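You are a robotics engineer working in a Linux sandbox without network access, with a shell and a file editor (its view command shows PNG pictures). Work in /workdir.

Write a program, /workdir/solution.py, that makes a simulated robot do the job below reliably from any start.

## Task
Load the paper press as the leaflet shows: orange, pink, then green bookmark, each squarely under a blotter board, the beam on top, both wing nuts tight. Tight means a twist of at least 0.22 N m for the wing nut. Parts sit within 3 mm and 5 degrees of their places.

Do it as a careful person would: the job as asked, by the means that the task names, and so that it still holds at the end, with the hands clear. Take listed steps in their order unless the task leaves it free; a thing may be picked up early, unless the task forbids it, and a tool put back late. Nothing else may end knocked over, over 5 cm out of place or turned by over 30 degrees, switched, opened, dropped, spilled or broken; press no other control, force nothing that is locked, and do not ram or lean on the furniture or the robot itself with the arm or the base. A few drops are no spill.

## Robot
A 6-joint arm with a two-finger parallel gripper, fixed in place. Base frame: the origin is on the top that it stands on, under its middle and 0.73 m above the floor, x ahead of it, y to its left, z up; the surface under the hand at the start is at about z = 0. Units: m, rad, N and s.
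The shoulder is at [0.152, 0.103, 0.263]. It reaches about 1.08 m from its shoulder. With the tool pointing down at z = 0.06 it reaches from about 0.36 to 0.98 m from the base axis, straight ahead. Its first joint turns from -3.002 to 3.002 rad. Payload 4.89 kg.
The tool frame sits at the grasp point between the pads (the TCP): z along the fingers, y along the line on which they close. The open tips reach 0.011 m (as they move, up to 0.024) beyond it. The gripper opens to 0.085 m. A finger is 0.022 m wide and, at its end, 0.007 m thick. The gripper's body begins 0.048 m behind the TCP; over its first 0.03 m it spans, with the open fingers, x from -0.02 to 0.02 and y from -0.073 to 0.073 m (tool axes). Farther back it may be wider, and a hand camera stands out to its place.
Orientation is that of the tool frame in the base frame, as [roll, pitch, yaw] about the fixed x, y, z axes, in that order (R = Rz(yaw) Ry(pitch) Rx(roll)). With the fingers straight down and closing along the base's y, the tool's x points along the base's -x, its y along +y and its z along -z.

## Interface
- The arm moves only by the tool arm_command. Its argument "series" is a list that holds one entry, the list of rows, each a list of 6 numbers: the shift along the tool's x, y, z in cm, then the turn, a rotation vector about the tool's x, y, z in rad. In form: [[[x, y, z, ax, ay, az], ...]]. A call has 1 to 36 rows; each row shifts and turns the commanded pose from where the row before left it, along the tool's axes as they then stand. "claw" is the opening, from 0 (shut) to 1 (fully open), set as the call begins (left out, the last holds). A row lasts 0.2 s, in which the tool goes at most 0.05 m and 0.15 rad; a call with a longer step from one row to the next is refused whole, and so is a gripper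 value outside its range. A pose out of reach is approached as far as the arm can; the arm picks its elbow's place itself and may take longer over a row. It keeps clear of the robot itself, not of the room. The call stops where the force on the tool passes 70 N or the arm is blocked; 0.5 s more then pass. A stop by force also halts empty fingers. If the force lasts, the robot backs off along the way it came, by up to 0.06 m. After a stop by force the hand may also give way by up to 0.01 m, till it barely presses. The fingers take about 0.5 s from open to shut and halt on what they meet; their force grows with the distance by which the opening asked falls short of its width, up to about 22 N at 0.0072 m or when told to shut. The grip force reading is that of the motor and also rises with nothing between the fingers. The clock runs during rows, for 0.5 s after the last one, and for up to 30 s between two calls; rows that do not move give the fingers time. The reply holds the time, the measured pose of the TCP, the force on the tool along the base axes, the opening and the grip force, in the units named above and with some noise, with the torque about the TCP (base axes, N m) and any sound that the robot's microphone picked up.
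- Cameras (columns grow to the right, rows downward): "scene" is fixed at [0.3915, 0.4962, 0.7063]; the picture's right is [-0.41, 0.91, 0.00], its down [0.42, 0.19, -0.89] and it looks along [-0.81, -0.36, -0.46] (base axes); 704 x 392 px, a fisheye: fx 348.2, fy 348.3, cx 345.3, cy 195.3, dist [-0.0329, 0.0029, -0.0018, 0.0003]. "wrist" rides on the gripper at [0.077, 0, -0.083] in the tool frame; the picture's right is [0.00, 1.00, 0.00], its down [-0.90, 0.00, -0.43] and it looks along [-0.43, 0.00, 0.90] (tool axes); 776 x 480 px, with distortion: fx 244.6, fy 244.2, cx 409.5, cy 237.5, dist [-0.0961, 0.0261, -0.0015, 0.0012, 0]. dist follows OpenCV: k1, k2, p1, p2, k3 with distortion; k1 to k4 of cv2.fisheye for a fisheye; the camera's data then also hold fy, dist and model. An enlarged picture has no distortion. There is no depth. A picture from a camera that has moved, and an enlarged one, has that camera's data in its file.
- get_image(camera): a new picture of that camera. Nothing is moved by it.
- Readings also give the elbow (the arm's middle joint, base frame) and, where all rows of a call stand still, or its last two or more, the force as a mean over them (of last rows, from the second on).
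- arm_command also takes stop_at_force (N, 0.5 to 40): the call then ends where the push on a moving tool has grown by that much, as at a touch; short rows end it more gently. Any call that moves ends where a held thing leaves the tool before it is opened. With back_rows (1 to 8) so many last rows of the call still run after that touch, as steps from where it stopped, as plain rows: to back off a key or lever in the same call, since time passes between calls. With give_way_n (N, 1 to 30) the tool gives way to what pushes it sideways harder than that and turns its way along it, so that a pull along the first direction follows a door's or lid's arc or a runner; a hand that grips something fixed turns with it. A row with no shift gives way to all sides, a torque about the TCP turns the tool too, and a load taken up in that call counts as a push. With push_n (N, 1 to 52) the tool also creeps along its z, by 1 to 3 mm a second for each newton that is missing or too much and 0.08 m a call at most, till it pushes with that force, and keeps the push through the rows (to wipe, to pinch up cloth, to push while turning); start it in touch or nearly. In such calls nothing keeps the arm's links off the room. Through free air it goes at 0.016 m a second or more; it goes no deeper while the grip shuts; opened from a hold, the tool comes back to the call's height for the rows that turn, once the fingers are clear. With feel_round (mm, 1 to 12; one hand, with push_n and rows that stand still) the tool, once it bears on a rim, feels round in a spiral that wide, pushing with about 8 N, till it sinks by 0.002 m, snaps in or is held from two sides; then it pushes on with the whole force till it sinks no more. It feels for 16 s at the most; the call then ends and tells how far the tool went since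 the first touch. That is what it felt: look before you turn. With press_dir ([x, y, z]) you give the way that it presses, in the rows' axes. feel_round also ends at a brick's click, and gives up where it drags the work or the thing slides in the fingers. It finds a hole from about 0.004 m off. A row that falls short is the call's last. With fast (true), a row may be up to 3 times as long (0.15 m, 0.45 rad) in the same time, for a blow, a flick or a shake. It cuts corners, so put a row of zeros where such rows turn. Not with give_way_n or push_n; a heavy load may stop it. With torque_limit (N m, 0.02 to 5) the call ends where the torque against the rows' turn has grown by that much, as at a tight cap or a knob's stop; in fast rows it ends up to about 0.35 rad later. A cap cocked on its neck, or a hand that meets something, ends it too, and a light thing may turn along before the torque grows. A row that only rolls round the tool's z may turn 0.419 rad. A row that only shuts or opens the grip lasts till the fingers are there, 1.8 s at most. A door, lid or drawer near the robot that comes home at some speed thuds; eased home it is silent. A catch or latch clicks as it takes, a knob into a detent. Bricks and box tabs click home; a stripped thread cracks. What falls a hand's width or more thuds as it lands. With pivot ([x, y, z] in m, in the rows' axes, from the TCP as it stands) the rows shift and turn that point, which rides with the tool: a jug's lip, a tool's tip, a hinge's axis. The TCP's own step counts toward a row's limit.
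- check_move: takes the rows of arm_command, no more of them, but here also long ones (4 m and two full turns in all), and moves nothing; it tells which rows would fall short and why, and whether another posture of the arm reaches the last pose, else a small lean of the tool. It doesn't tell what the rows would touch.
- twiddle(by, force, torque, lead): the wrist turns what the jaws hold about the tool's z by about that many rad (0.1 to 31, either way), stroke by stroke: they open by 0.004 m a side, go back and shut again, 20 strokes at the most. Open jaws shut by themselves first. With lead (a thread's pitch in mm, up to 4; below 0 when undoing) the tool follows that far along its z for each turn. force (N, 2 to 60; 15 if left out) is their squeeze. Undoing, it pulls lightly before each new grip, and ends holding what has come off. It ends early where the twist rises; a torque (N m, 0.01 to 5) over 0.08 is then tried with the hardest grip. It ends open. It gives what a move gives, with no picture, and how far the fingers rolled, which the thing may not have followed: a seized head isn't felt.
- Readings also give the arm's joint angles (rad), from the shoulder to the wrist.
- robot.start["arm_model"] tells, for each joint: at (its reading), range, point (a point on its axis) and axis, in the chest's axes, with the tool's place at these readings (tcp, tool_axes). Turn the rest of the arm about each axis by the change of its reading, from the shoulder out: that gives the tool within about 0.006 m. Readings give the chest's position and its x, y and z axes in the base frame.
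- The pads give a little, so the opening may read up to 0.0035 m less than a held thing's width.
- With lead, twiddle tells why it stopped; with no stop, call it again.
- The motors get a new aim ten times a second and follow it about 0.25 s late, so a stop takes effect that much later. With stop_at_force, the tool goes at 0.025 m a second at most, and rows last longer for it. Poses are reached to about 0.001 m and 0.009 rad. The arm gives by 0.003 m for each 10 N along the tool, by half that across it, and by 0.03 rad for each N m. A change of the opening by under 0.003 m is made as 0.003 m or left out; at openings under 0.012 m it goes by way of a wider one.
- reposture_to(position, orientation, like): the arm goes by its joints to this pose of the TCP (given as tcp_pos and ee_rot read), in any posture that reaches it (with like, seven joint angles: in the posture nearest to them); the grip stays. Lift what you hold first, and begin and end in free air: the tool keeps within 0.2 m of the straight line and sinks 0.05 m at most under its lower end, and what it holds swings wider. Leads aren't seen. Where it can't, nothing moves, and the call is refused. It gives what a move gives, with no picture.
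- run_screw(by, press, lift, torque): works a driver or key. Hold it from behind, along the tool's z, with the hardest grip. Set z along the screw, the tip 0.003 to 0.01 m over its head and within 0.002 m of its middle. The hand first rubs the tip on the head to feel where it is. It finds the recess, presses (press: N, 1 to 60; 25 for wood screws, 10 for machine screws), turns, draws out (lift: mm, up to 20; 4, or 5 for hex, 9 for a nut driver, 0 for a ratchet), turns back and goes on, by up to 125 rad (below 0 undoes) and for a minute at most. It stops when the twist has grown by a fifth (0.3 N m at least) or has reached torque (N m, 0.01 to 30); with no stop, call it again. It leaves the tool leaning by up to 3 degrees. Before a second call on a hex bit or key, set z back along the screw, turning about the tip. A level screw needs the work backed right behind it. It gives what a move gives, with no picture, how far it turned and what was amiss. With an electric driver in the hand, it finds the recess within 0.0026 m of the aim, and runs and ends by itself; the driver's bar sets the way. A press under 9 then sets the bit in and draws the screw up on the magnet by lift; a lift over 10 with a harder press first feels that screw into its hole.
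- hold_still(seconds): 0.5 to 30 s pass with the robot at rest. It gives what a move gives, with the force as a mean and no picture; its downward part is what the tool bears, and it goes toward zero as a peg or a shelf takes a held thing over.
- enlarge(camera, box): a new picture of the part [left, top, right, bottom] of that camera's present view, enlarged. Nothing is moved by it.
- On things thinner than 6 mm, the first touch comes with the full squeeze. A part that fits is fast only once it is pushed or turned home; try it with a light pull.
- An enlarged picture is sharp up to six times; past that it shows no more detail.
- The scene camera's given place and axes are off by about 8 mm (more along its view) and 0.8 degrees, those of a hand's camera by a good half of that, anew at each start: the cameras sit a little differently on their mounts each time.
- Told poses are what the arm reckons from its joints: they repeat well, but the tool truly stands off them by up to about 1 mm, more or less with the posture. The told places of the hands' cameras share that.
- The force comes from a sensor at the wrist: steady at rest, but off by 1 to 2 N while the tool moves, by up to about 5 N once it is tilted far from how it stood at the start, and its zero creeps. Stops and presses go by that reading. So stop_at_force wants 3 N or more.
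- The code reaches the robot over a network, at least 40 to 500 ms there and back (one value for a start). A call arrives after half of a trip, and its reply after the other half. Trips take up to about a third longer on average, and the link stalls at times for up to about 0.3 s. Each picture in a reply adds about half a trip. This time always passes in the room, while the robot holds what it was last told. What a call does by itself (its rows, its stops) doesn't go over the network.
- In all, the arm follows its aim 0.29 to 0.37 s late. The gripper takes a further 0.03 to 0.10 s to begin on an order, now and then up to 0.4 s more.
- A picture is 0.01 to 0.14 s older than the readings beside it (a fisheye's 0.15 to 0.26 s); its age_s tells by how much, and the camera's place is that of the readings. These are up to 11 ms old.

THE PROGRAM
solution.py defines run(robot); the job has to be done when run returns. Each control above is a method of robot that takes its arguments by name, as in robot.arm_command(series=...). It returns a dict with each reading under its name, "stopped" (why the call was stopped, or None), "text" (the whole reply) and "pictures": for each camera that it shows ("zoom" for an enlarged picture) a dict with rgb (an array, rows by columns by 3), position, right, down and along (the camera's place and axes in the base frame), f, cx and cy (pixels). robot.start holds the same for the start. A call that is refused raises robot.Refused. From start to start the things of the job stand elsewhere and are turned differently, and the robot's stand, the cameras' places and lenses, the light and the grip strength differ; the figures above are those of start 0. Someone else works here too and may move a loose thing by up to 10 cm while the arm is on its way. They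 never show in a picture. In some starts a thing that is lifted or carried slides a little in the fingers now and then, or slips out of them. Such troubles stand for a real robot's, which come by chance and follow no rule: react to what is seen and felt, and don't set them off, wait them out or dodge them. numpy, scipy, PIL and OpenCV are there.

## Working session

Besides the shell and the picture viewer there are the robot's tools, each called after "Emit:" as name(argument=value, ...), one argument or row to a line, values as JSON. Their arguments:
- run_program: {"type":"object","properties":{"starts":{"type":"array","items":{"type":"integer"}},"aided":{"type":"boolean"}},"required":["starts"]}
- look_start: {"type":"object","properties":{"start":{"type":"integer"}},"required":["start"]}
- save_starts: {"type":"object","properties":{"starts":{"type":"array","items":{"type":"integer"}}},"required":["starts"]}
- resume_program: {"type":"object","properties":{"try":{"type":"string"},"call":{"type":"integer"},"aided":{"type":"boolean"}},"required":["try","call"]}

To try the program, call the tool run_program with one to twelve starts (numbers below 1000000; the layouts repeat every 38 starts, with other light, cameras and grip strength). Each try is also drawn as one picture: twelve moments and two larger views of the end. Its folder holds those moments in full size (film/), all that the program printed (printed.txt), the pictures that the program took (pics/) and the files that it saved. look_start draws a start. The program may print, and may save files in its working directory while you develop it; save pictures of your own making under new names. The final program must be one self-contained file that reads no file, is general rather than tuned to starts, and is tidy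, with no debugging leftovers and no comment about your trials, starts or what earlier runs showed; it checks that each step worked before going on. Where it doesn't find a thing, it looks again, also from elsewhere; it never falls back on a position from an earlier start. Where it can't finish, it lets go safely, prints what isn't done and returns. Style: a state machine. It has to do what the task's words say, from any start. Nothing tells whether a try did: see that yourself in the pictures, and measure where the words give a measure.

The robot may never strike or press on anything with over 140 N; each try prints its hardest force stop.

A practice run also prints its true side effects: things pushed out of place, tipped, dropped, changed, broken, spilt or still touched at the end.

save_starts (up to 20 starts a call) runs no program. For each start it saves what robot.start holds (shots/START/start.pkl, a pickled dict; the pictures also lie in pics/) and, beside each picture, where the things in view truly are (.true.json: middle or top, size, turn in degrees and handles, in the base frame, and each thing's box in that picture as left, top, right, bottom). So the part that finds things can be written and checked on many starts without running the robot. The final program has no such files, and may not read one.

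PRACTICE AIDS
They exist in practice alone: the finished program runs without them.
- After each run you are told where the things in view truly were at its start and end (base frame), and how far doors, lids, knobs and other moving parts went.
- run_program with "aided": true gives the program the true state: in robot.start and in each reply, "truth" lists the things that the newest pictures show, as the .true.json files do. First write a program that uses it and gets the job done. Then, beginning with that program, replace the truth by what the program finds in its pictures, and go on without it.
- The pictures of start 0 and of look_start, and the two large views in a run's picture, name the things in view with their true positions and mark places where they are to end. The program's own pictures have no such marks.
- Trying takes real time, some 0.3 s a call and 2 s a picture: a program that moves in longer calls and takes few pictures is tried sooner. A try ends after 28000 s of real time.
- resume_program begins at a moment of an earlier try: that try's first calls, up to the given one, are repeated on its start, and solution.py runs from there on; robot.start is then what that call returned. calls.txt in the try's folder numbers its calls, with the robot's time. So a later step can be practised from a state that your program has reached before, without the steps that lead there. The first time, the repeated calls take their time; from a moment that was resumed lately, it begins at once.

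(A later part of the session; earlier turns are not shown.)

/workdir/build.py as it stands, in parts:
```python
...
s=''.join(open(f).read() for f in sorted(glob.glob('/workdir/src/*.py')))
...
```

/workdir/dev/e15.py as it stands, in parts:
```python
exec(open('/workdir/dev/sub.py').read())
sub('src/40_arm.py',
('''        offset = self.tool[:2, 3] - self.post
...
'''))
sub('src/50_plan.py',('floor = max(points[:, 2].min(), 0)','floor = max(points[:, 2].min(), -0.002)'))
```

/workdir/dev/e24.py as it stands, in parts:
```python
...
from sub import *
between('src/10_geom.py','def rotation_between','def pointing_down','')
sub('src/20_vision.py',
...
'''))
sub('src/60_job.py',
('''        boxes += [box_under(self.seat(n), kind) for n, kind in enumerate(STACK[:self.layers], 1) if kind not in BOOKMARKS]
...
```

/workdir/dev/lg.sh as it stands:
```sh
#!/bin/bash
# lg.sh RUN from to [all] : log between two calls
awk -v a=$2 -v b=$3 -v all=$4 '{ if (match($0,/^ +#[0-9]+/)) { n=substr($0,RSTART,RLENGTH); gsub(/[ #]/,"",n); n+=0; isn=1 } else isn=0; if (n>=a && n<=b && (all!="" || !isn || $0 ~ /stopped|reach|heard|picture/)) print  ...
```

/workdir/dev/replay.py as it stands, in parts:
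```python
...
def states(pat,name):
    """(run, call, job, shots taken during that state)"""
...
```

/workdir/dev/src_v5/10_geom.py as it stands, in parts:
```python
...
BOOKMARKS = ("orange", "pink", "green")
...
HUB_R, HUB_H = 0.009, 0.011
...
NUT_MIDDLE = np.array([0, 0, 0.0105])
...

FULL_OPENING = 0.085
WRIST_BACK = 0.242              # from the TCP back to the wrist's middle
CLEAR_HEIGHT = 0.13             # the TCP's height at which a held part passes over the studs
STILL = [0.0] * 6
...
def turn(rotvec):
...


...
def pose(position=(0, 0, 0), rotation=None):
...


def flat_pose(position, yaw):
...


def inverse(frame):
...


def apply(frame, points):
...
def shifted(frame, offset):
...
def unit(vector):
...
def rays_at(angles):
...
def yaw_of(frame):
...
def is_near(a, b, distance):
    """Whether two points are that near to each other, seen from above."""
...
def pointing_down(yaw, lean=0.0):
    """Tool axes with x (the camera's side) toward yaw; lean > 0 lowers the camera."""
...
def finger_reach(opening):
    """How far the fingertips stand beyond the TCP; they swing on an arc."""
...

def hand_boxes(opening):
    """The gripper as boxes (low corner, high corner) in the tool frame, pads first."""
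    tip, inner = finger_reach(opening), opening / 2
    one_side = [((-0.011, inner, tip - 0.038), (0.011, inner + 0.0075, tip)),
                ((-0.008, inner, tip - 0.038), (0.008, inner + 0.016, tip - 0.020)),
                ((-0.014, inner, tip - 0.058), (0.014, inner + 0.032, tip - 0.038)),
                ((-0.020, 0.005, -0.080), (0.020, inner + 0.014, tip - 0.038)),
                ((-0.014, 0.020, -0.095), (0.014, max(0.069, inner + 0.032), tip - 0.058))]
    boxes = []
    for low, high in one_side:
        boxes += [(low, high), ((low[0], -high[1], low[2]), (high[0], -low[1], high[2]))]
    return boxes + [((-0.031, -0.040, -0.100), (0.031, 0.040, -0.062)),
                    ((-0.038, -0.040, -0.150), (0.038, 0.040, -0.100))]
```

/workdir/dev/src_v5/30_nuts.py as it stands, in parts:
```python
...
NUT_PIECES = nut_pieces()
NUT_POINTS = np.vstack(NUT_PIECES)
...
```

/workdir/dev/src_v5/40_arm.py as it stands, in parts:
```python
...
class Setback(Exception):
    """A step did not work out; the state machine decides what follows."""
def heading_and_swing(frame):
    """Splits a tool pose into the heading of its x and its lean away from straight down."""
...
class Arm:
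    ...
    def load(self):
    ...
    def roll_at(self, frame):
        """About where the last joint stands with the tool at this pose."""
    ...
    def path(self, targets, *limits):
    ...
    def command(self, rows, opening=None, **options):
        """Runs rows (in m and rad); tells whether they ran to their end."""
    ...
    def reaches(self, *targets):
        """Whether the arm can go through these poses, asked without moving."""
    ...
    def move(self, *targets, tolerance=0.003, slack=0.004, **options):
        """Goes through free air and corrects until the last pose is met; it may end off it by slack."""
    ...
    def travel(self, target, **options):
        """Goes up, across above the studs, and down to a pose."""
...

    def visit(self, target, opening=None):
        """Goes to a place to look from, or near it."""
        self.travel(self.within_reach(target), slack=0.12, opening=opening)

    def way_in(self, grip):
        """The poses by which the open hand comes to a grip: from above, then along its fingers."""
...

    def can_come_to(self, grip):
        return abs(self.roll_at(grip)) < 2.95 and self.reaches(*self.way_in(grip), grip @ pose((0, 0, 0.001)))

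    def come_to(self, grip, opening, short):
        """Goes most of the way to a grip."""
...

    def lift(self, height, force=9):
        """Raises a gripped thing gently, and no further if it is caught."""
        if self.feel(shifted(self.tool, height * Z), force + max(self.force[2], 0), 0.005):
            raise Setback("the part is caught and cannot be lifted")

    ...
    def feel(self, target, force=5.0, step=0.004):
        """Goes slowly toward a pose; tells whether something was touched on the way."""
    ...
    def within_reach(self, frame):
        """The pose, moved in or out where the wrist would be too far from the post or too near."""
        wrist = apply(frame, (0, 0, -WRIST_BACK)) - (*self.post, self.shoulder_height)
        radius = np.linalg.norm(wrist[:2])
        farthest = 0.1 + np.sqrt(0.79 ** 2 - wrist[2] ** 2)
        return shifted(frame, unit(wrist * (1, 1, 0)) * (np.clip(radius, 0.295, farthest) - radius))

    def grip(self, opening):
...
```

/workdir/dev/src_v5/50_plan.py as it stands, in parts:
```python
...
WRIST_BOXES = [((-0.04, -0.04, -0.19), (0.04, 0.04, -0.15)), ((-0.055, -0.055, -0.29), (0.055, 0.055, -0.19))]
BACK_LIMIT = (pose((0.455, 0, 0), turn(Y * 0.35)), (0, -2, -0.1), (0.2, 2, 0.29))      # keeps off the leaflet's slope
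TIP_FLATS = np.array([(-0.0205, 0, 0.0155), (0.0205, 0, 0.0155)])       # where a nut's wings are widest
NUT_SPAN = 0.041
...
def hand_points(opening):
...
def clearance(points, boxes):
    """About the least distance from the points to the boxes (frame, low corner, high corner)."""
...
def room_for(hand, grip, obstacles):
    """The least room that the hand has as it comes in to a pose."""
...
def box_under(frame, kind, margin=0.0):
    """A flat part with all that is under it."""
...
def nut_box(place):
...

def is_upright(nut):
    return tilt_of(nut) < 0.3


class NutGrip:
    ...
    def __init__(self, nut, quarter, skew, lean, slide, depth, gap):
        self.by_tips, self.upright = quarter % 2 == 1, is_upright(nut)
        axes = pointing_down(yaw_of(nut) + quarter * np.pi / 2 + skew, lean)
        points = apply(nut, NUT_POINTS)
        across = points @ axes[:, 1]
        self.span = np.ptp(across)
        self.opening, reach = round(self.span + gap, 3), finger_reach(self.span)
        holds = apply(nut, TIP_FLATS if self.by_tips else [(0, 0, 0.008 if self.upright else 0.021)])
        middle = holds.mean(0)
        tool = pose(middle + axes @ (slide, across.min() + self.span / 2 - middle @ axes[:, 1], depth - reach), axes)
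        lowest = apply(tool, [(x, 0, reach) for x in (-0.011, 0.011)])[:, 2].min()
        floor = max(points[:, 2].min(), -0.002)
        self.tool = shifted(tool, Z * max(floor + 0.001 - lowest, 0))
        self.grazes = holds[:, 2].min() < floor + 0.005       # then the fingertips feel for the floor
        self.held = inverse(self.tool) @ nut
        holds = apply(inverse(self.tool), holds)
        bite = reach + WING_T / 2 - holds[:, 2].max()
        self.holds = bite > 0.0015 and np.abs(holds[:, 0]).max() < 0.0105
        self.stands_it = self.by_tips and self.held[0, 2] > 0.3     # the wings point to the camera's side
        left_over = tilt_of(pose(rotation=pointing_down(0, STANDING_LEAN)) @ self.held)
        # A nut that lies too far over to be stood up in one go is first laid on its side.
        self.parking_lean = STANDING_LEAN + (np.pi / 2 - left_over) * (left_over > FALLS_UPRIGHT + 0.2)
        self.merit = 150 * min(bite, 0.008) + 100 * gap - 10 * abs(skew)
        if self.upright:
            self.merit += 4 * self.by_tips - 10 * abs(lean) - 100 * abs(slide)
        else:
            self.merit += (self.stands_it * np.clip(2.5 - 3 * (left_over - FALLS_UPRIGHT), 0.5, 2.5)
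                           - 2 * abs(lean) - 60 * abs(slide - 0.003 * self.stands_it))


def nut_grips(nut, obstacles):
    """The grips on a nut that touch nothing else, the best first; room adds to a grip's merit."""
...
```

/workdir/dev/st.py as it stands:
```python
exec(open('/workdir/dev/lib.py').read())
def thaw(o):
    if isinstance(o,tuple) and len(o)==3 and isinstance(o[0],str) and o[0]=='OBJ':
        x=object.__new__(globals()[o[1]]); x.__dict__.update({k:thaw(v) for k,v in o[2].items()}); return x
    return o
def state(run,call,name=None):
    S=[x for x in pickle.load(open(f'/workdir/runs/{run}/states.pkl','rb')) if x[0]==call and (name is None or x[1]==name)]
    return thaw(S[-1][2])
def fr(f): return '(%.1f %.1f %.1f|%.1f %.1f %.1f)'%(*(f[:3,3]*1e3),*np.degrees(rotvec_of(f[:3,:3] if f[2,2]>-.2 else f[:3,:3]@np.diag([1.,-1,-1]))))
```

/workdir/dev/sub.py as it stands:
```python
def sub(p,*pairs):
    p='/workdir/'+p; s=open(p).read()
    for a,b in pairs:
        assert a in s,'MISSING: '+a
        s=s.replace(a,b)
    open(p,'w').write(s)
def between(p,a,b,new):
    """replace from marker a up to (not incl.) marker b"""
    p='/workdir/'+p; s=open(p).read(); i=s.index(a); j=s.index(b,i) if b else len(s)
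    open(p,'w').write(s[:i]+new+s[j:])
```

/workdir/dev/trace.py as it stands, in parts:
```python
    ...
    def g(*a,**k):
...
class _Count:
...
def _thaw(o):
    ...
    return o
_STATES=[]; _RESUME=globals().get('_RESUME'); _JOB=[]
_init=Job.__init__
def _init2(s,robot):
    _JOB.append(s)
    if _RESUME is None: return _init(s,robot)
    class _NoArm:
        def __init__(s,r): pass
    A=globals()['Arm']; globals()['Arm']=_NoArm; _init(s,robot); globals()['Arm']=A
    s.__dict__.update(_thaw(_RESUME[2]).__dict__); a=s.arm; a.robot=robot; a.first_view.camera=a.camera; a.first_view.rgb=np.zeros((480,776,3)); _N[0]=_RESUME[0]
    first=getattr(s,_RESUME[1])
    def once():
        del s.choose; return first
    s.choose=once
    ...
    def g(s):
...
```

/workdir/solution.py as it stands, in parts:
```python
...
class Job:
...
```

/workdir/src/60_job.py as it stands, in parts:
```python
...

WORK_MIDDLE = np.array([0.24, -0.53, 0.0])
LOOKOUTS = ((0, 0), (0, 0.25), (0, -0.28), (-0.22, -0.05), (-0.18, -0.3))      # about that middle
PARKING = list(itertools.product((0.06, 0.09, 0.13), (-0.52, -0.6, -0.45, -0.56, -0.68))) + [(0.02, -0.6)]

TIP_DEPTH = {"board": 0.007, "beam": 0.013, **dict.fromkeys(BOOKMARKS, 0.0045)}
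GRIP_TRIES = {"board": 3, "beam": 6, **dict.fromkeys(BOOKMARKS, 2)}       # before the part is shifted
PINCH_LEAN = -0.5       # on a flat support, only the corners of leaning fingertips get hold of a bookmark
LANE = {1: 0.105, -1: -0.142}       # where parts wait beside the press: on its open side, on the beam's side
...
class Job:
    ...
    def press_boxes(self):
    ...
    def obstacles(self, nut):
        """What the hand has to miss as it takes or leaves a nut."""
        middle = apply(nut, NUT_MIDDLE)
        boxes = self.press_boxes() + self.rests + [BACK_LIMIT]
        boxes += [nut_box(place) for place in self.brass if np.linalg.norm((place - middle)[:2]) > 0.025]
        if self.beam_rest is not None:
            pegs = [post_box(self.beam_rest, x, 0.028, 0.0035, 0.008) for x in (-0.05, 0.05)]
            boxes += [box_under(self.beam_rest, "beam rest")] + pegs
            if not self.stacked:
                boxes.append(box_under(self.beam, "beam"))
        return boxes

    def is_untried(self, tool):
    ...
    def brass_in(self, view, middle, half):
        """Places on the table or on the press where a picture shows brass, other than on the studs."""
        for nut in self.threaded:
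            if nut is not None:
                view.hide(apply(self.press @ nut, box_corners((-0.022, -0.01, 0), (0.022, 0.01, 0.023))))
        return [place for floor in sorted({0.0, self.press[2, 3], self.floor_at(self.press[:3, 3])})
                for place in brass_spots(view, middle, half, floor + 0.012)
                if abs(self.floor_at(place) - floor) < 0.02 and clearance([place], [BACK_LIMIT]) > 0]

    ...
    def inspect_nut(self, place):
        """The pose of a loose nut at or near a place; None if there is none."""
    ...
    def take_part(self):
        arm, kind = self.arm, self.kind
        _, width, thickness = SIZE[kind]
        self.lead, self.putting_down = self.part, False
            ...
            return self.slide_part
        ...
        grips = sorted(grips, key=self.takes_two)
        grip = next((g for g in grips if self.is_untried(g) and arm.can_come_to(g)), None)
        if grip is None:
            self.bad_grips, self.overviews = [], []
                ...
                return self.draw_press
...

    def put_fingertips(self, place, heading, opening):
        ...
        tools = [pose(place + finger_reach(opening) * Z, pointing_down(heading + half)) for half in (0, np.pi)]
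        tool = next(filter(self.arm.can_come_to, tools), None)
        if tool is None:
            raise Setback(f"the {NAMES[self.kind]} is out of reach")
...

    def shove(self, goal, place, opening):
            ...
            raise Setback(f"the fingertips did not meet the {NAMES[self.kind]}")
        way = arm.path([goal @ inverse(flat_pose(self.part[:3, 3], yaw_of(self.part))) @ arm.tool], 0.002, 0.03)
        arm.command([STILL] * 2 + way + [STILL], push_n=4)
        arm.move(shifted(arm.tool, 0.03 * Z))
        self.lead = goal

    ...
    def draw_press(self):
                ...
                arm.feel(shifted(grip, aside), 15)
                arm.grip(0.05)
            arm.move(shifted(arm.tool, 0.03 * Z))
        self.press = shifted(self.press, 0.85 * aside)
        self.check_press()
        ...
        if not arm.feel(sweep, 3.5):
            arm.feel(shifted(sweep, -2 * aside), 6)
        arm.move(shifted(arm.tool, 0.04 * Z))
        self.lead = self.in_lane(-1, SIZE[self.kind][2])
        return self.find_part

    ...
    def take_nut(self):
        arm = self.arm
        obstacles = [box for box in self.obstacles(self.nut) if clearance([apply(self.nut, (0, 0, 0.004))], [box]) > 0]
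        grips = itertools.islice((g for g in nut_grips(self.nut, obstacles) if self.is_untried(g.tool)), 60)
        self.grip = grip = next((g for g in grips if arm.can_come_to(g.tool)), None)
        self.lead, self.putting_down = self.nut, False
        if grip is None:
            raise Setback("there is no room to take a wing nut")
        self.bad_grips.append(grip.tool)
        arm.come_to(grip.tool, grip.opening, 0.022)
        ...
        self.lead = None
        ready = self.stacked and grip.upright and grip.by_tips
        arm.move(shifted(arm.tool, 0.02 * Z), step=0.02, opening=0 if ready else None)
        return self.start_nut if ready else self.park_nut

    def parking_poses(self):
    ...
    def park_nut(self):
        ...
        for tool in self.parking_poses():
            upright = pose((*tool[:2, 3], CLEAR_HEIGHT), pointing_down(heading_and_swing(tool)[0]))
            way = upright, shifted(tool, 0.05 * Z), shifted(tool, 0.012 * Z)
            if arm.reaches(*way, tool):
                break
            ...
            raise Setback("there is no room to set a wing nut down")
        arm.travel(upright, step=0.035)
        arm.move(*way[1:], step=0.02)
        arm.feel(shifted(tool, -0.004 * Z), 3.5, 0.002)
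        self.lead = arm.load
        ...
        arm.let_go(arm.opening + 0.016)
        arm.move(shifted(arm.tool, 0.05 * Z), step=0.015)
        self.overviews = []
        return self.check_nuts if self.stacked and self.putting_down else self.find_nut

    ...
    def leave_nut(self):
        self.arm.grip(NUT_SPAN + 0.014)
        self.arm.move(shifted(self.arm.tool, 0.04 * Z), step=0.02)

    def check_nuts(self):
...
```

```bash
cd /workdir && cat > dev/e25.py <<'EOF'
import sys; sys.path.insert(0,'/workdir/dev')
from sub import *
sub('src/10_geom.py',('''def hand_boxes(opening):''','''def mast_limit(y):
    """The least x of the wrist at which the arm surely misses the robot's own mast."""
    return 0.26 + 0.42 * y


def hand_boxes(opening):'''))
sub('src/40_arm.py',
('''    def can_come_to(self, grip):
        return abs(self.roll_at(grip)) < 2.95 and self.reaches(*self.way_in(grip), grip @ pose((0, 0, 0.001)))
''','''    def first_in_reach(self, grips, tool_of=lambda grip: grip):
        """The first of these grips that the arm can come to, or None."""
        refused = []
        for grip in grips:
            tool = tool_of(grip)
            wrist = apply(tool, (0, 0, -WRIST_BACK))
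            if abs(self.roll_at(tool)) < 2.95 and not any(is_near(wrist, other, 0.015) for other in refused):
                if self.reaches(*self.way_in(tool), tool @ pose((0, 0, 0.001))):
                    return grip
                refused.append(wrist)
        return None
'''),
('''        """The pose, moved in or out where the wrist would be too far from the post or too near."""
        wrist = apply(frame, (0, 0, -WRIST_BACK)) - (*self.post, self.shoulder_height)
        radius = np.linalg.norm(wrist[:2])
        farthest = 0.1 + np.sqrt(0.79 ** 2 - wrist[2] ** 2)
        return shifted(frame, unit(wrist * (1, 1, 0)) * (np.clip(radius, 0.295, farthest) - radius))
''','''        """The pose, moved aside where the wrist would be too far from the post, or too near to it or the mast."""
        wrist = apply(frame, (0, 0, -WRIST_BACK)) - (*self.post, self.shoulder_height)
        radius = np.linalg.norm(wrist[:2])
        farthest = 0.1 + np.sqrt(0.79 ** 2 - wrist[2] ** 2)
        frame = shifted(frame, unit(wrist * (1, 1, 0)) * (np.clip(radius, 0.295, farthest) - radius))
        x, y, _ = apply(frame, (0, 0, -WRIST_BACK))
        return shifted(frame, X * max(mast_limit(y) - x, 0))
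'''),
('''    def lift(self, height, force=9):''','''    def rise(self, height, **options):
        """Goes up through free air, as far as the arm can."""
        self.move(shifted(self.tool, height * Z), step=0.02, slack=height + 0.01, **options)

    def draw(self, target):
        """Slides what the fingertips rest on, pressing it lightly, and lifts them off."""
        self.command([STILL] * 2 + self.path([target], 0.002, 0.03) + [STILL], push_n=4)
        self.rise(0.03)

    def lift(self, height, force=9):'''))
sub('src/50_plan.py',
('''BACK_LIMIT = (pose((0.455, 0, 0), turn(Y * 0.35)), (0, -2, -0.1), (0.2, 2, 0.29))      # keeps off the leaflet's slope
''','''BACK_LIMIT = 0.455          # the leaflet slopes up from beyond this x
'''),
('''def is_upright(nut):''','''def leaflet_box(foot):
    return pose((foot, 0, 0), turn(Y * 0.55)), (0, -2, -0.1), (0.2, 2, 0.34)


def is_upright(nut):'''),
('''        self.stands_it = self.by_tips and self.held[0, 2] > 0.3     # the wings point to the camera's side
''','''        self.fits_stud = self.by_tips and self.upright and lean == 0
        self.stands_it = self.by_tips and not self.upright and self.held[0, 2] > 0.3    # wings to the camera's side
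'''))
open('/workdir/src/50_plan.py','a').write('''

def nut_drags(nut, obstacles):
    """Tool poses with the shut fingertips on a nut, each with the pose at which it has been
    drawn into more room; the best first."""
    points, hand = apply(nut, NUT_POINTS), hand_points(0)
    room = min(clearance(points, obstacles), 0.002)
    top = (*apply(nut, (0, 0, HUB_H))[:2], apply(nut, NUT_PIECES[0])[:, 2].max())
    ways = [way for way in 0.035 * rays_at(np.arange(16) * np.pi / 8)
            if all(clearance(points + share * way, obstacles) > room - 0.002 for share in (0.3, 0.6, 1))]
    ways.sort(key=lambda way: 0.05 * np.linalg.norm(top + way - WORK_MIDDLE)
              - min(clearance(points + way, obstacles), 0.03))
    for way, lean, quarter in itertools.product(ways, (0, -0.25, 0.25, -0.5, 0.5), range(4)):
        tool = pose(top, pointing_down(yaw_of(nut) + (quarter + 1) * np.pi / 2, lean)) @ pose((0, 0, -finger_reach(0)))
        if all(room_for(hand, end, obstacles) > 0.001 for end in (tool, shifted(tool, way))):
            yield tool, shifted(tool, way)
''')
J='src/60_job.py'
sub(J,
('''WORK_MIDDLE = np.array([0.24, -0.53, 0.0])
LOOKOUTS = ((0, 0), (0, 0.25), (0, -0.28), (-0.22, -0.05), (-0.18, -0.3))      # about that middle
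PARKING = list(itertools.product((0.06, 0.09, 0.13), (-0.52, -0.6, -0.45, -0.56, -0.68))) + [(0.02, -0.6)]
''','''LOOKOUTS = ((0, 0), (0, 0.25), (0, -0.28), (-0.22, -0.05), (-0.18, -0.3))      # about the middle of the work
PARKING = [(x, y) for x in (0.06, 0.09, 0.02, 0.13) for y in (-0.52, -0.6, -0.45, -0.56, -0.68) if x > mast_limit(y)]
'''),
('''GRIP_TRIES = {"board": 3, "beam": 6, **dict.fromkeys(BOOKMARKS, 2)}       # before the part is shifted
''','''GRIP_TRIES = {"board": 3, "beam": 6, "nut": 5, **dict.fromkeys(BOOKMARKS, 2)}     # before the part is shifted
'''),
('''        middle = apply(nut, NUT_MIDDLE)
        boxes = self.press_boxes() + self.rests + [BACK_LIMIT]
''','''        middle, back = apply(nut, NUT_MIDDLE), apply(nut, NUT_POINTS)[:, 0].max() + 0.002
        boxes = self.press_boxes() + self.rests + [leaflet_box(max(BACK_LIMIT, back))]
'''),
('''                boxes.append(box_under(self.beam, "beam"))
        return boxes
''','''                boxes.append(box_under(self.beam, "beam"))
        return [box for box in boxes if clearance([apply(nut, (0, 0, 0.004))], [box]) > 0]
'''),
('''        """What the hand has to miss as it takes or leaves a nut."""''','''        """What the hand has to miss at a nut."""'''),
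('''and clearance([place], [BACK_LIMIT]) > 0]''','''and place[0] < BACK_LIMIT + 0.01]'''),
('''        grip = next((g for g in grips if self.is_untried(g) and arm.can_come_to(g)), None)
''','''        grip = arm.first_in_reach(filter(self.is_untried, grips))
'''),
('''        tool = next(filter(self.arm.can_come_to, tools), None)
''','''        tool = self.arm.first_in_reach(tools)
'''),
('''        way = arm.path([goal @ inverse(flat_pose(self.part[:3, 3], yaw_of(self.part))) @ arm.tool], 0.002, 0.03)
        arm.command([STILL] * 2 + way + [STILL], push_n=4)
        arm.move(shifted(arm.tool, 0.03 * Z))
''','''        arm.draw(goal @ inverse(flat_pose(self.part[:3, 3], yaw_of(self.part))) @ arm.tool)
'''),
('''        obstacles = [box for box in self.obstacles(self.nut) if clearance([apply(self.nut, (0, 0, 0.004))], [box]) > 0]
        grips = itertools.islice((g for g in nut_grips(self.nut, obstacles) if self.is_untried(g.tool)), 60)
        self.grip = grip = next((g for g in grips if arm.can_come_to(g.tool)), None)
        self.lead, self.putting_down = self.nut, False
        if grip is None:
            raise Setback("there is no room to take a wing nut")
''','''        grips = nut_grips(self.nut, self.obstacles(self.nut)) if len(self.bad_grips) < GRIP_TRIES["nut"] else ()
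        self.grip = grip = arm.first_in_reach((g for g in grips if self.is_untried(g.tool)), lambda g: g.tool)
        self.lead, self.putting_down = self.nut, False
        if grip is None:
            return self.drag_nut
'''),
('''        ready = self.stacked and grip.upright and grip.by_tips
        arm.move(shifted(arm.tool, 0.02 * Z), step=0.02, opening=0 if ready else None)
        return self.start_nut if ready else self.park_nut
''','''        ready = self.stacked and grip.fits_stud
        arm.rise(0.02, opening=0 if ready else None)
        return self.start_nut if ready else self.park_nut

    def drag_nut(self):
        """Draws a nut that cannot be gripped where it lies into more room."""
        arm, self.bad_grips = self.arm, []
        drag = arm.first_in_reach(nut_drags(self.nut, self.obstacles(self.nut)), lambda drag: drag[0])
        if drag is None:
            raise Setback("there is no room to get at a wing nut")
        tool, end = drag
        arm.come_to(tool, 0, 0.02)
        if not arm.feel(tool @ pose((0, 0, 0.005)), 3.5):
            raise Setback("the fingertips did not meet a wing nut")
        arm.draw(shifted(arm.tool, (end - tool)[:3, 3]))
        self.lead = shifted(self.nut, (end - tool)[:3, 3])
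        return self.find_nut
'''),
('''        arm.move(shifted(arm.tool, 0.05 * Z), step=0.015)
''','''        arm.rise(0.05)
'''),
('''        self.arm.move(shifted(self.arm.tool, 0.04 * Z), step=0.02)
''','''        self.arm.rise(0.04)
'''),
('''                arm.grip(0.05)
            arm.move(shifted(arm.tool, 0.03 * Z))
''','''                arm.grip(0.05)
            arm.rise(0.03)
'''),
('''            arm.feel(shifted(sweep, -2 * aside), 6)
        arm.move(shifted(arm.tool, 0.04 * Z))
''','''            arm.feel(shifted(sweep, -2 * aside), 6)
        arm.rise(0.04)
'''),
)
sub('src/10_geom.py',('''FULL_OPENING = 0.085
''','''WORK_MIDDLE = np.array([0.24, -0.53, 0.0])      # where the search for the things begins
FULL_OPENING = 0.085
'''))
EOF
python dev/e25.py && python build.py dev/trace.py && cat > dev/t_mc.py <<'EOF'
"""Monte Carlo: displaced nuts; is there a grip or a drag?"""
exec(open('/workdir/dev/st.py').read())
import os
from multiprocessing import Pool
def reach(tool):
    x,y,z=apply(tool,(0,0,-WRIST_BACK))
    return x>np.interp(y,[-.76,-.68,-.62,-.56,-.5,-.44,-.38,-.32,-.2],[-.2,-.15,-.08,-.01,.025,.065,.09,.125,.2]) and np.hypot(x-.06,y)>.285
def one(a):
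    run,seed=a; rng=np.random.default_rng(seed)
    S=pickle.load(open(f'/workdir/runs/{run}/states.pkl','rb')); T=[thaw(s[2]) for s in S if s[1]=='take_nut']
    out=[]
    for _ in range(14):
        j=T[rng.choice([0,0,1,2,len(T)-1])%len(T)]; nut0=j.nut; j.arm.aim=j.arm.tool
        j.arm.reaches=lambda *t: all(reach(f) for f in t[1:])
        for _ in range(50):
            d=rng.uniform(.045,.1)*rays_at(np.array([rng.uniform(0,7)]))[0]; mid=apply(nut0,NUT_MIDDLE)
            nut=pose(mid+d,turn(Z*rng.uniform(-.6,.6)))@pose(-mid)@nut0
            j.brass=[b for b in j.brass if not is_near(b,mid,.025)]
            P=apply(nut,NUT_POINTS); boxes=j.press_boxes()+j.rests+[box_under(j.beam_rest,'beam rest'),leaflet_box(.468)]+[nut_box(b) for b in j.brass]
            if clearance(P*(1,1,0)+.002*Z,boxes)>.003: break
        else: continue
        t=time.time(); g=j.arm.first_in_reach(nut_grips(nut,j.obstacles(nut)),lambda g:g.tool); res='grip' 
        if g is not None and abs(g.tool[2,2])<.97: res='lean'
        if g is None:
            dr=j.arm.first_in_reach(nut_drags(nut,j.obstacles(nut)),lambda d:d[0]); res='NONE' if dr is None else 'drag'
            if dr is not None:
                n2=shifted(nut,(dr[1]-dr[0])[:3,3]); res+='+grip' if j.arm.first_in_reach(nut_grips(n2,j.obstacles(n2)),lambda g:g.tool) else '+none'
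        out.append((res,run,fr(nut),j.stacked,time.time()-t))
    return out
runs=[os.path.basename(d) for d in sorted(glob.glob('/workdir/runs/047*'))]
R=sum(Pool(min(12,os.cpu_count())).map(one,[(r,i) for i,r in enumerate(runs*2)]),[])
import collections; print(collections.Counter(r[0] for r in R), max(r[4] for r in R))
for r in R:
    if r[0] not in('grip','lean'): print(r)
EOF
nproc; OMP_NUM_THREADS=1 timeout 550 python dev/t_mc.py
```

```text
2088 lines
2
Counter({'grip': 306, 'lean': 18, 'drag+grip': 1}) 4.996975421905518
('drag+grip', '047_start161', '(298.8 -468.9 9.1|30.4 98.5 78.4)', False, 1.227484941482544)
```

```bash
cd /workdir && cat > build.py <<'EOF'
"""build.py [extra.py ...] [RUN:call[:state] ...] : solution.py = src/*.py (+ test drivers) (+ states to resume from)"""
import sys,glob,pickle,base64,zlib
s=''.join(open(f).read() for f in sorted(glob.glob('/workdir/src/*.py')))
R=[]
for a in sys.argv[1:]:
    if ':' in a:
        run,call,*name=a.split(':'); S=[x for x in pickle.load(open(f'/workdir/runs/{run}/states.pkl','rb')) if x[0]==int(call) and (not name or x[1]==name[0])][-1]
        print('resume',S[:2]); R.append(S)
if R: s+='\nimport pickle,base64,zlib\n_RESUMES=pickle.loads(zlib.decompress(base64.b64decode(%r)))\n'%base64.b64encode(zlib.compress(pickle.dumps(R)))
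for f in sys.argv[1:]:
    if ':' not in f: s+='\n\n'+open(f).read()
open('/workdir/solution.py','w').write(s)
compile(s,'solution.py','exec')
print(len(s.splitlines()),'lines')
EOF
python - <<'EOF'
import sys; sys.path.insert(0,'/workdir/dev')
from sub import *
sub('dev/trace.py',("_RESUME=globals().get('_RESUME'); _JOB=[]","_RESUMES=globals().get('_RESUMES'); _RESUME=None; _JOB=[]"),
("""    _JOB.append(s)
    if _RESUME is None: return _init(s,robot)
""","""    global _RESUME
    _JOB.append(s)
    if _RESUMES is None: return _init(s,robot)
    _st=robot.start; _p=np.array(_st['tcp_pos']) if 'tcp_pos' in _st else None
    if _p is None: _p=np.array(robot.hold_still(seconds=0.5)['tcp_pos'])
    _RESUME=min(_RESUMES,key=lambda S:np.linalg.norm(_thaw(S[2]).arm.tool[:3,3]-_p))
"""))
EOF
cat > dev/x_stop2.py <<'EOF'
# dev: stop at the first progress
_choose_=Job.choose; _L0=[]
def _choose3(s):
    if not _L0: _L0.append(_thaw(_RESUME[2]).progress)
    if s.progress>_L0[0]: return None
    return _choose_(s)
_choose3.__name__='choose'; Job.choose=_choose3
_sd=Job.screw_down
def _sd2(s): return None
Job.screw_down=_sd2
PATIENCE=25
EOF
python build.py 047_start152:110:take_nut 047_start179:310:take_nut 047_start176:58:take_nut dev/trace.py dev/x_stop2.py
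```

```text
resume (110, 'take_nut')
resume (310, 'take_nut')
resume (58, 'take_nut')
2108 lines
```

Emit:
resume_program(
  try="047_start152",
  call=110,
  aided=true,
)

```text
start 152: the program ran to its end; ended at 256 s after 43 calls; force stops 0; side effects: none; picture: runs/049_start152/film.png
truly, at the start (base frame, m): press base middle [0.252, -0.547, 0.046], turned -87.0 degrees; orange bookmark middle [0.302, -0.27, 0.017], turned -78.0 degrees; blotter board middle [0.208, -0.827, 0.02], turned -88.0 degrees; pink bookmark middle [0.383, -0.253, 0.017], turned -78.0 degrees; blotter board middle [0.29, -0.824, 0.02], turned -88.0 degrees; green bookmark middle [0.222, -0.288, 0.017], turned -78.0 degrees; blotter board middle [0.372, -0.821, 0.02], turned -88.0 degrees; press beam middle [0.416, -0.512, 0.017], turned -85.0 degrees; wing nut middle [0.352, -0.667, 0.009], turned -85.0 degrees; wing nut middle [0.09, -0.628, 0.009], turned -162.0 degrees; bookmark rest middle [0.302, -0.27, 0.008], turned -78.0 degrees; beam rest middle [0.387, -0.514, 0.008], turned -85.0 degrees
truly, at the end (base frame, m): press base middle [0.252, -0.547, 0.046], turned -87.0 degrees; orange bookmark middle [0.302, -0.27, 0.017], turned -78.0 degrees; blotter board middle [0.208, -0.827, 0.02], turned -88.0 degrees; pink bookmark middle [0.383, -0.253, 0.017], turned -78.0 degrees; blotter board middle [0.29, -0.824, 0.02], turned -88.0 degrees; green bookmark middle [0.222, -0.288, 0.017], turned -78.0 degrees; blotter board middle [0.372, -0.821, 0.02], turned -88.0 degrees; press beam middle [0.416, -0.512, 0.017], turned -85.0 degrees; wing nut middle [0.055, -0.622, 0.011], turned -61.0 degrees; wing nut middle [0.07, -0.506, 0.011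], turned -46.0 degrees; beam rest middle [0.387, -0.514, 0.008], turned -85.0 degrees; blotter rest middle [0.29, -0.824, 0.008], turned -88.0 degrees; bookmark rest middle [0.302, -0.27, 0.008], turned -78.0 degrees
Setback: the held part slipped out of the fingers
```

Emit:
resume_program(
  try="047_start176",
  call=58,
  aided=true,
)

```text
start 176: the program ran to its end; ended at 140 s after 20 calls; force stops 0; side effects: none; picture: runs/050_start176/film.png
truly, at the start (base frame, m): press base middle [0.254, -0.546, 0.046], turned -87.0 degrees; orange bookmark middle [0.299, -0.278, 0.017], turned -86.0 degrees; blotter board middle [0.233, -0.805, 0.02], turned -90.0 degrees; pink bookmark middle [0.381, -0.272, 0.017], turned -86.0 degrees; blotter board middle [0.315, -0.805, 0.02], turned -90.0 degrees; green bookmark middle [0.217, -0.284, 0.017], turned -86.0 degrees; blotter board middle [0.397, -0.806, 0.02], turned -90.0 degrees; press beam middle [0.415, -0.53, 0.017], turned -90.0 degrees; wing nut middle [0.356, -0.648, 0.017], turned -97.0 degrees; wing nut middle [0.149, -0.434, 0.009], turned 1.0 degrees; beam rest middle [0.385, -0.53, 0.008], turned -90.0 degrees; blotter rest middle [0.315, -0.805, 0.008], turned -90.0 degrees; press leaflet middle [0.566, -0.556, 0.133], turned -90.0 degrees; bookmark rest middle [0.299, -0.278, 0.008], turned -86.0 degrees
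truly, at the end (base frame, m): press base middle [0.254, -0.546, 0.046], turned -87.0 degrees; orange bookmark middle [0.299, -0.278, 0.017], turned -86.0 degrees; blotter board middle [0.233, -0.805, 0.02], turned -90.0 degrees; pink bookmark middle [0.381, -0.272, 0.017], turned -86.0 degrees; blotter board middle [0.315, -0.805, 0.02], turned -90.0 degrees; green bookmark middle [0.217, -0.284, 0.017], turned -86.0 degrees; blotter board middle [0.397, -0.806, 0.02], turned -90.0 degrees; press beam middle [0.415, -0.53, 0.017], turned -90.0 degrees; wing nut middle [0.06, -0.521, 0.011], turned 180.0 degrees; wing nut middle [0.058, -0.608, 0.011], turned 179.0 degrees; beam rest middle [0.385, -0.53, 0.008], turned -90.0 degrees; blotter rest middle [0.315, -0.805, 0.008], turned -90.0 degrees; bookmark rest middle [0.299, -0.278, 0.008], turned -86.0 degrees
```

Emit:
resume_program(
  try="047_start179",
  call=310,
  aided=true,
)

```text
start 179: the program ran to its end; ended at 488 s after 60 calls; force stops 0; side effects: press nut0 is still touched; picture: runs/051_start179/film.png
truly, at the start (base frame, m): press base middle [0.249, -0.551, 0.046], turned -97.0 degrees; orange bookmark middle [0.317, -0.288, 0.017], turned -89.0 degrees; blotter board middle [0.21, -0.835, 0.02], turned -82.0 degrees; pink bookmark middle [0.399, -0.287, 0.017], turned -89.0 degrees; blotter board middle [0.291, -0.824, 0.02], turned -82.0 degrees; green bookmark middle [0.235, -0.289, 0.017], turned -89.0 degrees; blotter board middle [0.372, -0.813, 0.02], turned -82.0 degrees; press beam middle [0.415, -0.53, 0.017], turned -90.0 degrees; wing nut middle [0.349, -0.409, 0.017], turned -153.0 degrees; wing nut middle [0.355, -0.624, 0.017], turned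 -21.0 degrees; bookmark rest middle [0.317, -0.288, 0.008], turned -89.0 degrees; press leaflet middle [0.566, -0.538, 0.133], turned -93.0 degrees; beam rest middle [0.385, -0.53, 0.008], turned -90.0 degrees; orange t-shirt middle [0.301, 0.053, 0.036], its own corners (two of the hem, then the upper outer ends) [[0.305, -0.026, 0.005], [0.297, 0.046, 0.005], [0.399, 0.102, 0.005], [0.224, -0.002, 0.005]], the middle of its top edge [0.324, 0.137, 0.009], 21% lying open; shirt basket middle [0.31, 0.05, 0.043], turned 0.0 degrees
truly, at the end (base frame, m): press base middle [0.249, -0.551, 0.046], turned -97.0 degrees; blotter board middle [0.25, -0.551, 0.036], turned -97.0 degrees; blotter board middle [0.249, -0.552, 0.046], turned -97.0 degrees; blotter board middle [0.25, -0.552, 0.056], turned -97.0 degrees; press beam middle [0.249, -0.551, 0.074], turned -97.0 degrees; wing nut middle [0.261, -0.455, 0.096], turned 50.0 degrees; wing nut middle [0.059, -0.606, 0.011], turned -163.0 degrees; beam rest middle [0.388, -0.531, 0.008], turned -89.0 degrees; bookmark rest middle [0.317, -0.288, 0.008], turned -89.0 degrees; press leaflet middle [0.566, -0.538, 0.133], turned -93.0 degrees; blotter rest middle [0.291, -0.824, 0.008], turned -82.0 degrees
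Setback: a pose was not reached
```

```bash
cd /workdir && bash dev/lg.sh 049_start152 110 160 | grep -v picture | cut -c1-170 | head -50; echo ======; bash dev/lg.sh 051_start179 310 345 a | grep -v picture | cut -c1-230 | head -60
```

```text
 < take_nut park_nut tips False stands False span 0.0255 (440.5 -645.7 29.1|-31.4 20.1 111.3) (3.1s)
== STATE park_nut at call 117
> park_nut
 #121 t204.6 (72.4 -597.9 30.0|-2.1 31.3 7.7) w15.9 g28.5 F[-0.5  1.2  1.8] Tz0.060 q6 1.42 stopped in row 9: FORCE
 < park_nut find_nut  (0.1s)
== STATE find_nut at call 124
> find_nut
> inspect_nut [  59. -601.    9.]
 < fit_nut Fit(59.4 -606.6 8.1|-30.1 -118.9 -120.4) s0.85 seen1.00 [0.91 0.8  0.84]  (1.4s)
 < find_nut (59.4 -606.6 8.1|-30.1 -118.9 -120.4)  (2.1s)
 < inspect_nut (59.4 -606.6 8.1|-30.1 -118.9 -120.4)  (2.3s)
 < find_nut take_nut  (2.3s)
== STATE take_nut at call 130
> take_nut
 #137 t230.9 (62.5 -588.5 22.0|-0.2 0.3 80.9) w48.0 g0.1 F[ 0.1 -0.5  0.9] Tz0.010 q6 -0.07 stopped in row 8: FORCE
 < take_nut park_nut tips True stands True span 0.0399 (62.1 -588.3 22.6|0.0 0.0 81.3) (0.6s)
== STATE park_nut at call 141
> park_nut
 #145 t244.9 (60.5 -612.0 23.5|53.4 -53.6 78.3) w33.6 g0.1 F[ 0.2  2.1 -5. ] Tz0.040 q6 -0.06 stopped in row 9: the held thing left the tool
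 ! park_nut SETBACK the held part slipped out of the fingers
== STATE recover at call 145
> recover
> release
 < release None  (0.0s)
 < recover choose  (0.0s)
== STATE find_nut at call 147
> find_nut
> inspect_nut [  60. -604.   10.]
 < find_nut (56.0 -621.5 0.5|0.0 0.0 -60.8)  (0.3s)
 < inspect_nut (56.0 -621.5 0.5|0.0 0.0 -60.8)  (0.5s)
 < find_nut choose  (0.5s)
======
 #313 t421.9 (37.5 -470.2 128.4|10.6 -8.3 104.3) w49.2 g0.1 F[ 0.5 -0.3  0.3] Tz0.040 q6 -0.53 
 #314 t423.3 (35.3 -466.6 50.6|10.6 -8.3 104.3) w49.2 g0.1 F[ 0.3 -0.3  0. ] Tz0.040 q6 -0.54 
 #315 t424.4 (36.5 -467.0 50.8|10.6 -8.3 104.3) w49.2 g0.2 F[ 0.2 -0.3 -0.1] Tz0.040 q6 -0.53 
 #316 t426.4 (34.3 -462.9 29.8|10.5 -7.8 104.2) w49.2 g0.0 F[ 0.6 -0.6  0.3] Tz0.030 q6 -0.54 
 #317 t427.8 (34.3 -463.0 29.8|10.5 -7.8 104.5) w40.7 g8.8 F[ 0.7 -0.1  0.2] Tz0.050 q6 -0.54
 #318 t429.6 (35.7 -467.4 49.3|10.5 -7.8 104.5) w40.7 g8.7 F[ 0.8 -0.5 -0.9] Tz0.020 q6 -0.54 
 #319 t430.7 (35.7 -466.7 68.8|10.5 -7.8 104.5) w40.7 g8.9 F[ 0.6 -0.3 -0.7] Tz0.020 q6 -0.54 
 < take_nut park_nut tips True stands False span 0.0410 (34.9 -462.7 29.4|10.5 -8.1 104.4) (1.1s)
== STATE park_nut at call 319
> park_nut
 unreachable (60.7 -516.9 30.0|-9.0 -9.0 -89.7) would fall short: row 2, 3, 4, 5, 6, 7, 8, 9, 10, 11, 12 (row 2: the arm would meet the robot's body; short by 0.004 m and 0.175 rad; another posture of
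 unreachable (90.7 -446.9 30.0|-9.0 -9.0 -89.7) would fall short: row 2, 3, 4, 5, 6, 7, 8, 9 (row 2: the arm would meet the robot's body; short by 0.003 m and 0.105 rad; another posture of the arm rea
 #323 t433.1 (32.9 -509.4 130.5|5.3 -7.8 65.5) w40.7 g8.9 F[ 0.2  0.4 -0.5] Tz0.030 q6 0.10 out of reach, approached as far as the arm can: row 8 (row 8: the arm would meet the robot's body; short by 
 ! park_nut SETBACK a pose was not reached
== STATE recover at call 323
> recover
 < recover park_nut  (0.0s)
== STATE park_nut at call 323
> park_nut
 unreachable (60.7 -516.9 30.0|-9.0 -9.0 -89.7) would fall short: row 1, 2, 3, 4, 5, 6, 7, 8, 9, 10, 11 (row 1: the arm would meet the robot's body; short by 0.004 m and 0.332 rad; another posture of 
 unreachable (90.7 -446.9 30.0|-9.0 -9.0 -89.7) would fall short: row 1, 2, 3, 4, 5, 6, 7, 8 (row 1: the arm would meet the robot's body; short by 0.01 m and 0.332 rad; another posture of the arm reac
 unreachable (20.7 -676.9 30.0|-9.0 -9.0 -89.7) would fall short: row 1, 2, 3, 4, 5, 6, 7, 8, 9, 10, 11 (row 1: the arm would meet the robot's body; short by 0.021 m and 0.332 rad; another posture of 
 unreachable (56.9 -519.3 30.0|-0.0 -11.5 -0.0) would fall short: row 1, 5, 6, 7 (row 1: the arm would meet the robot's body; short by 0.006 m and 0.244 rad; another posture of the arm reaches the las
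 #329 t436.2 (87.1 -519.4 129.9|-0.0 -0.1 0.1) w40.7 g8.6 F[ 0.5 -0.3 -0.3] Tz0.010 q6 1.36 
 #330 t438.0 (86.2 -519.3 42.0|-0.0 -11.6 0.2) w40.7 g8.2 F[0.3 0.2 0.7] Tz0.020 q6 1.26 
 #331 t440.3 (86.8 -518.8 29.7|-0.0 -11.6 0.2) w40.7 g8.4 F[ 0.4 -0.3  0.8] Tz0.050 q6 1.26 stopped in row 9: FORCE
 #332 t441.1 (86.8 -518.8 29.8|-0.0 -11.6 0.2) w40.7 g8.0 F[0.3 0.  0.6] Tz0.040 q6 1.26 
 #333 t442.6 (86.7 -518.7 30.7|-0.0 -11.6 -0.3) w57.3 g0.1 F[0.  0.3 0.1] Tz0.020 q6 1.27
 #334 t444.0 (86.7 -518.8 80.4|0.1 -11.6 -0.3) w57.3 g0.0 F[ 0.2  0.1 -0.4] Tz0.000 q6 1.27 
 < park_nut check_nuts  (0.1s)
== STATE check_nuts at call 334
> check_nuts
> leave_nut
 #335 t445.2 (86.7 -518.9 80.3|0.1 -11.6 -0.3) w54.1 g0.2 F[ 0.2  0.2 -0.2] Tz-0.010 q6 1.27
 #336 t446.5 (86.4 -519.2 120.3|-0.0 -11.6 -0.3) w54.1 g0.0 F[-0.2  0.2  0.1] Tz0.000 q6 1.27 
 < leave_nut None  (0.0s)
> nut_on_stud 0
 #337 t450.1 (301.8 -515.8 218.5|0.1 0.1 89.8) w85.1 g0.1 F[ 0.8 -0.3 -0.3] Tz0.020 q6 0.20 
 #339 t451.4 (220.9 -515.3 218.8|-0.0 -0.0 89.8) w85.1 g0.1 F[ 0.6 -0.1  0.2] Tz0.010 q6 0.06 
 #341 t453.0 (260.5 -425.0 218.2|0.1 0.1 89.8) w85.1 g0.1 F[ 0.9 -0.6  0. ] Tz0.020 q6 0.15 
 < nut_on_stud None  (1.6s)
> nut_on_stud 1
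 #343 t456.8 (276.5 -708.2 217.8|0.2 -0.0 89.8) w85.1 g0.1 F[ 0.5 -0.4 -0.3] Tz0.000 q6 0.12 
 #345 t458.2 (196.3 -707.2 218.4|0.1 0.1 90.3) w85.1 g0.0 F[ 0.5 -0.1  0. ] Tz0.000 q6 -0.00 
```

```bash
cd /workdir && python - <<'EOF'
import sys; sys.path.insert(0,'/workdir/dev')
from sub import *
sub('src/40_arm.py',('''    def visit(self, target, opening=None):''','''    def upright_over(self, frame):
        """A pose in reach, above the studs and pointing straight down, about over this one."""
        return self.within_reach(pose((*frame[:2, 3], CLEAR_HEIGHT), pointing_down(heading_and_swing(frame)[0])))

    def visit(self, target, opening=None):'''))
sub('src/60_job.py',('''            upright = pose((*tool[:2, 3], CLEAR_HEIGHT), pointing_down(heading_and_swing(tool)[0]))
            way = upright, shifted(tool, 0.05 * Z), shifted(tool, 0.012 * Z)
''','''            way = arm.upright_over(arm.tool), arm.upright_over(tool), shifted(tool, 0.05 * Z), shifted(tool, 0.012 * Z)
'''),
('''        arm.travel(upright, step=0.035)
        arm.move(*way[1:], step=0.02)
''','''        arm.travel(way[0], step=0.035)
        arm.move(*way[1:], step=0.025)
'''))
EOF
cat > dev/x_drag.py <<'EOF'
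# dev: drag each nut once before it is taken, stop when both stand
_tn=Job.take_nut; _D=[0]
def _tn2(s):
    _D[0]+=1
    if _D[0]%2==1 and _D[0]<8: return s.drag_nut
    return _tn(s)
_tn2.__name__='take_nut'; Job.take_nut=_tn2
_choose_=Job.choose
def _choose3(s):
    if len(s.standing)==2:
        s.nut=s.standing[0]; s.drag_nut(); s.inspect_nut(apply(s.lead,NUT_MIDDLE)); return None
    return _choose_(s)
_choose3.__name__='choose'; Job.choose=_choose3
EOF
python build.py dev/trace.py dev/x_drag.py
```

```text
2110 lines
```

Emit:
run_program(
  starts=[155,161,170],
  aided=true,
)

```text
start 155: the program ran to its end; ended at 192 s after 103 calls; force stops 0; side effects: none; picture: runs/052_start155/film.png
truly, at the start (base frame, m): press base middle [0.246, -0.53, 0.046], turned -87.0 degrees; orange bookmark middle [0.296, -0.27, 0.017], turned -77.0 degrees; blotter board middle [0.227, -0.846, 0.02], turned -79.0 degrees; pink bookmark middle [0.376, -0.251, 0.017], turned -77.0 degrees; blotter board middle [0.308, -0.831, 0.02], turned -79.0 degrees; green bookmark middle [0.216, -0.289, 0.017], turned -77.0 degrees; blotter board middle [0.388, -0.816, 0.02], turned -79.0 degrees; press beam middle [0.415, -0.53, 0.017], turned -90.0 degrees; wing nut middle [0.351, -0.439, 0.017], turned 69.0 degrees; wing nut middle [0.131, -0.556, 0.009], turned 4.0 degrees; bookmark rest middle [0.296, -0.27, 0.008], turned -77.0 degrees; press leaflet middle [0.565, -0.509, 0.133], turned -91.0 degrees; beam rest middle [0.385, -0.53, 0.008], turned -90.0 degrees; orange t-shirt middle [0.301, 0.053, 0.036], its own corners (two of the hem, then the upper outer ends) [[0.305, -0.026, 0.005], [0.297, 0.046, 0.005], [0.399, 0.102, 0.005],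 [0.224, -0.002, 0.005]], the middle of its top edge [0.324, 0.137, 0.009], 21% lying open
truly, at the end (base frame, m): press base middle [0.246, -0.53, 0.046], turned -87.0 degrees; orange bookmark middle [0.296, -0.27, 0.017], turned -77.0 degrees; blotter board middle [0.227, -0.846, 0.02], turned -79.0 degrees; pink bookmark middle [0.376, -0.251, 0.017], turned -77.0 degrees; blotter board middle [0.308, -0.831, 0.02], turned -79.0 degrees; green bookmark middle [0.216, -0.289, 0.017], turned -77.0 degrees; blotter board middle [0.388, -0.816, 0.02], turned -79.0 degrees; press beam middle [0.412, -0.531, 0.017], turned -89.0 degrees; wing nut middle [0.311, -0.443, 0.011], turned 125.0 degrees; wing nut middle [0.096, -0.524, 0.011], turned 161.0 degrees; beam rest middle [0.382, -0.532, 0.008], turned -89.0 degrees; bookmark rest middle [0.296, -0.27, 0.008], turned -77.0 degrees; blotter rest middle [0.308, -0.831, 0.008], turned -79.0 degrees

start 161: the program ran to its end; ended at 227 s after 116 calls; force stops 0; side effects: none; picture: runs/052_start161/film.png
truly, at the start (base frame, m): press base middle [0.245, -0.53, 0.046], turned -90.0 degrees; orange bookmark middle [0.289, -0.285, 0.017], turned -87.0 degrees; blotter board middle [0.238, -0.793, 0.02], turned -96.0 degrees; pink bookmark middle [0.371, -0.28, 0.017], turned -87.0 degrees; blotter board middle [0.319, -0.802, 0.02], turned -96.0 degrees; green bookmark middle [0.207, -0.289, 0.017], turned -87.0 degrees; blotter board middle [0.401, -0.811, 0.02], turned -96.0 degrees; press beam middle [0.417, -0.508, 0.017], turned -87.0 degrees; wing nut middle [0.137, -0.475, 0.009], turned -80.0 degrees; wing nut middle [0.325, -0.525, 0.009], turned 121.0 degrees
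truly, at the end (base frame, m): press base middle [0.245, -0.53, 0.046], turned -90.0 degrees; orange bookmark middle [0.289, -0.285, 0.017], turned -87.0 degrees; blotter board middle [0.238, -0.793, 0.02], turned -96.0 degrees; pink bookmark middle [0.371, -0.28, 0.017], turned -87.0 degrees; blotter board middle [0.319, -0.802, 0.02], turned -96.0 degrees; green bookmark middle [0.207, -0.289, 0.017], turned -87.0 degrees; blotter board middle [0.401, -0.811, 0.02], turned -96.0 degrees; press beam middle [0.417, -0.508, 0.017], turned -87.0 degrees; wing nut middle [0.06, -0.607, 0.011], turned 164.0 degrees; wing nut middle [0.311, -0.555, 0.009], turned 121.0 degrees; beam rest middle [0.387, -0.51, 0.008], turned -87.0 degrees; press leaflet middle [0.565, -0.518, 0.133], turned -91.0 degrees; bookmark rest middle [0.289, -0.285, 0.008], turned -87.0 degrees; blotter rest middle [0.319, -0.802, 0.008], turned -96.0 degrees
g
    _STATES.append((_N[0],name,_freeze(s))); _log('== STATE',name,'at call',_N[0]); return f(s)
                                                                                           ~^^^
  File "solution.py", line 2035, in g
    if name=='take_nut': g_=a[0].grip; x='tips %s stands %s span %.4f %s'%(g_.by_tips,g_.stands_it,g_.span,_fr(g_.tool))
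                                                                           ^^^^^^^^^^
AttributeError: 'NoneType' object has no attribute 'by_tips'

start 170: the program ran to its end; ended at 150 s after 82 calls; force stops 0; side effects: none; picture: runs/052_start170/film.png
truly, at the start (base frame, m): press base middle [0.245, -0.53, 0.046], turned -90.0 degrees; orange bookmark middle [0.315, -0.285, 0.017], turned -90.0 degrees; blotter board middle [0.229, -0.819, 0.02], turned -88.0 degrees; pink bookmark middle [0.397, -0.285, 0.017], turned -90.0 degrees; blotter board middle [0.311, -0.817, 0.02], turned -88.0 degrees; green bookmark middle [0.233, -0.285, 0.017], turned -90.0 degrees; blotter board middle [0.393, -0.814, 0.02], turned -88.0 degrees; press beam middle [0.417, -0.52, 0.017], turned -88.0 degrees; wing nut middle [0.319, -0.608, 0.009], turned -130.0 degrees; wing nut middle [0.145, -0.359, 0.009], turned -20.0 degrees
truly, at the end (base frame, m): press base middle [0.245, -0.53, 0.046], turned -90.0 degrees; orange bookmark middle [0.315, -0.285, 0.017], turned -90.0 degrees; blotter board middle [0.229, -0.819, 0.02], turned -88.0 degrees; pink bookmark middle [0.397, -0.285, 0.017], turned -90.0 degrees; blotter board middle [0.311, -0.817, 0.02], turned -88.0 degrees; green bookmark middle [0.233, -0.285, 0.017], turned -90.0 degrees; blotter board middle [0.393, -0.814, 0.02], turned -88.0 degrees; press beam middle [0.417, -0.52, 0.017], turned -88.0 degrees; wing nut middle [0.318, -0.642, 0.009], turned -130.0 degrees; wing nut middle [-0.048, -0.741, 0.009], turned 73.0 degrees; beam rest middle [0.387, -0.521, 0.008], turned -88.0 degrees; blotter rest middle [0.311, -0.817, 0.008], turned -88.0 degrees; press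 leaflet middle [0.564, -0.52, 0.133], turned -89.0 degrees; bookmark rest middle [0.315, -0.285, 0.008], turned -90.0 degrees
Setback: the held part slipped out of the fingers
g
    _STATES.append((_N[0],name,_freeze(s))); _log('== STATE',name,'at call',_N[0]); return f(s)
                                                                                           ~^^^
  File "solution.py", line 2035, in g
    if name=='take_nut': g_=a[0].grip; x='tips %s stands %s span %.4f %s'%(g_.by_tips,g_.stands_it,g_.span,_fr(g_.tool))
                                                                           ^^^^^^^^^^
AttributeError: 'NoneType' object has no attribute 'by_tips'
```

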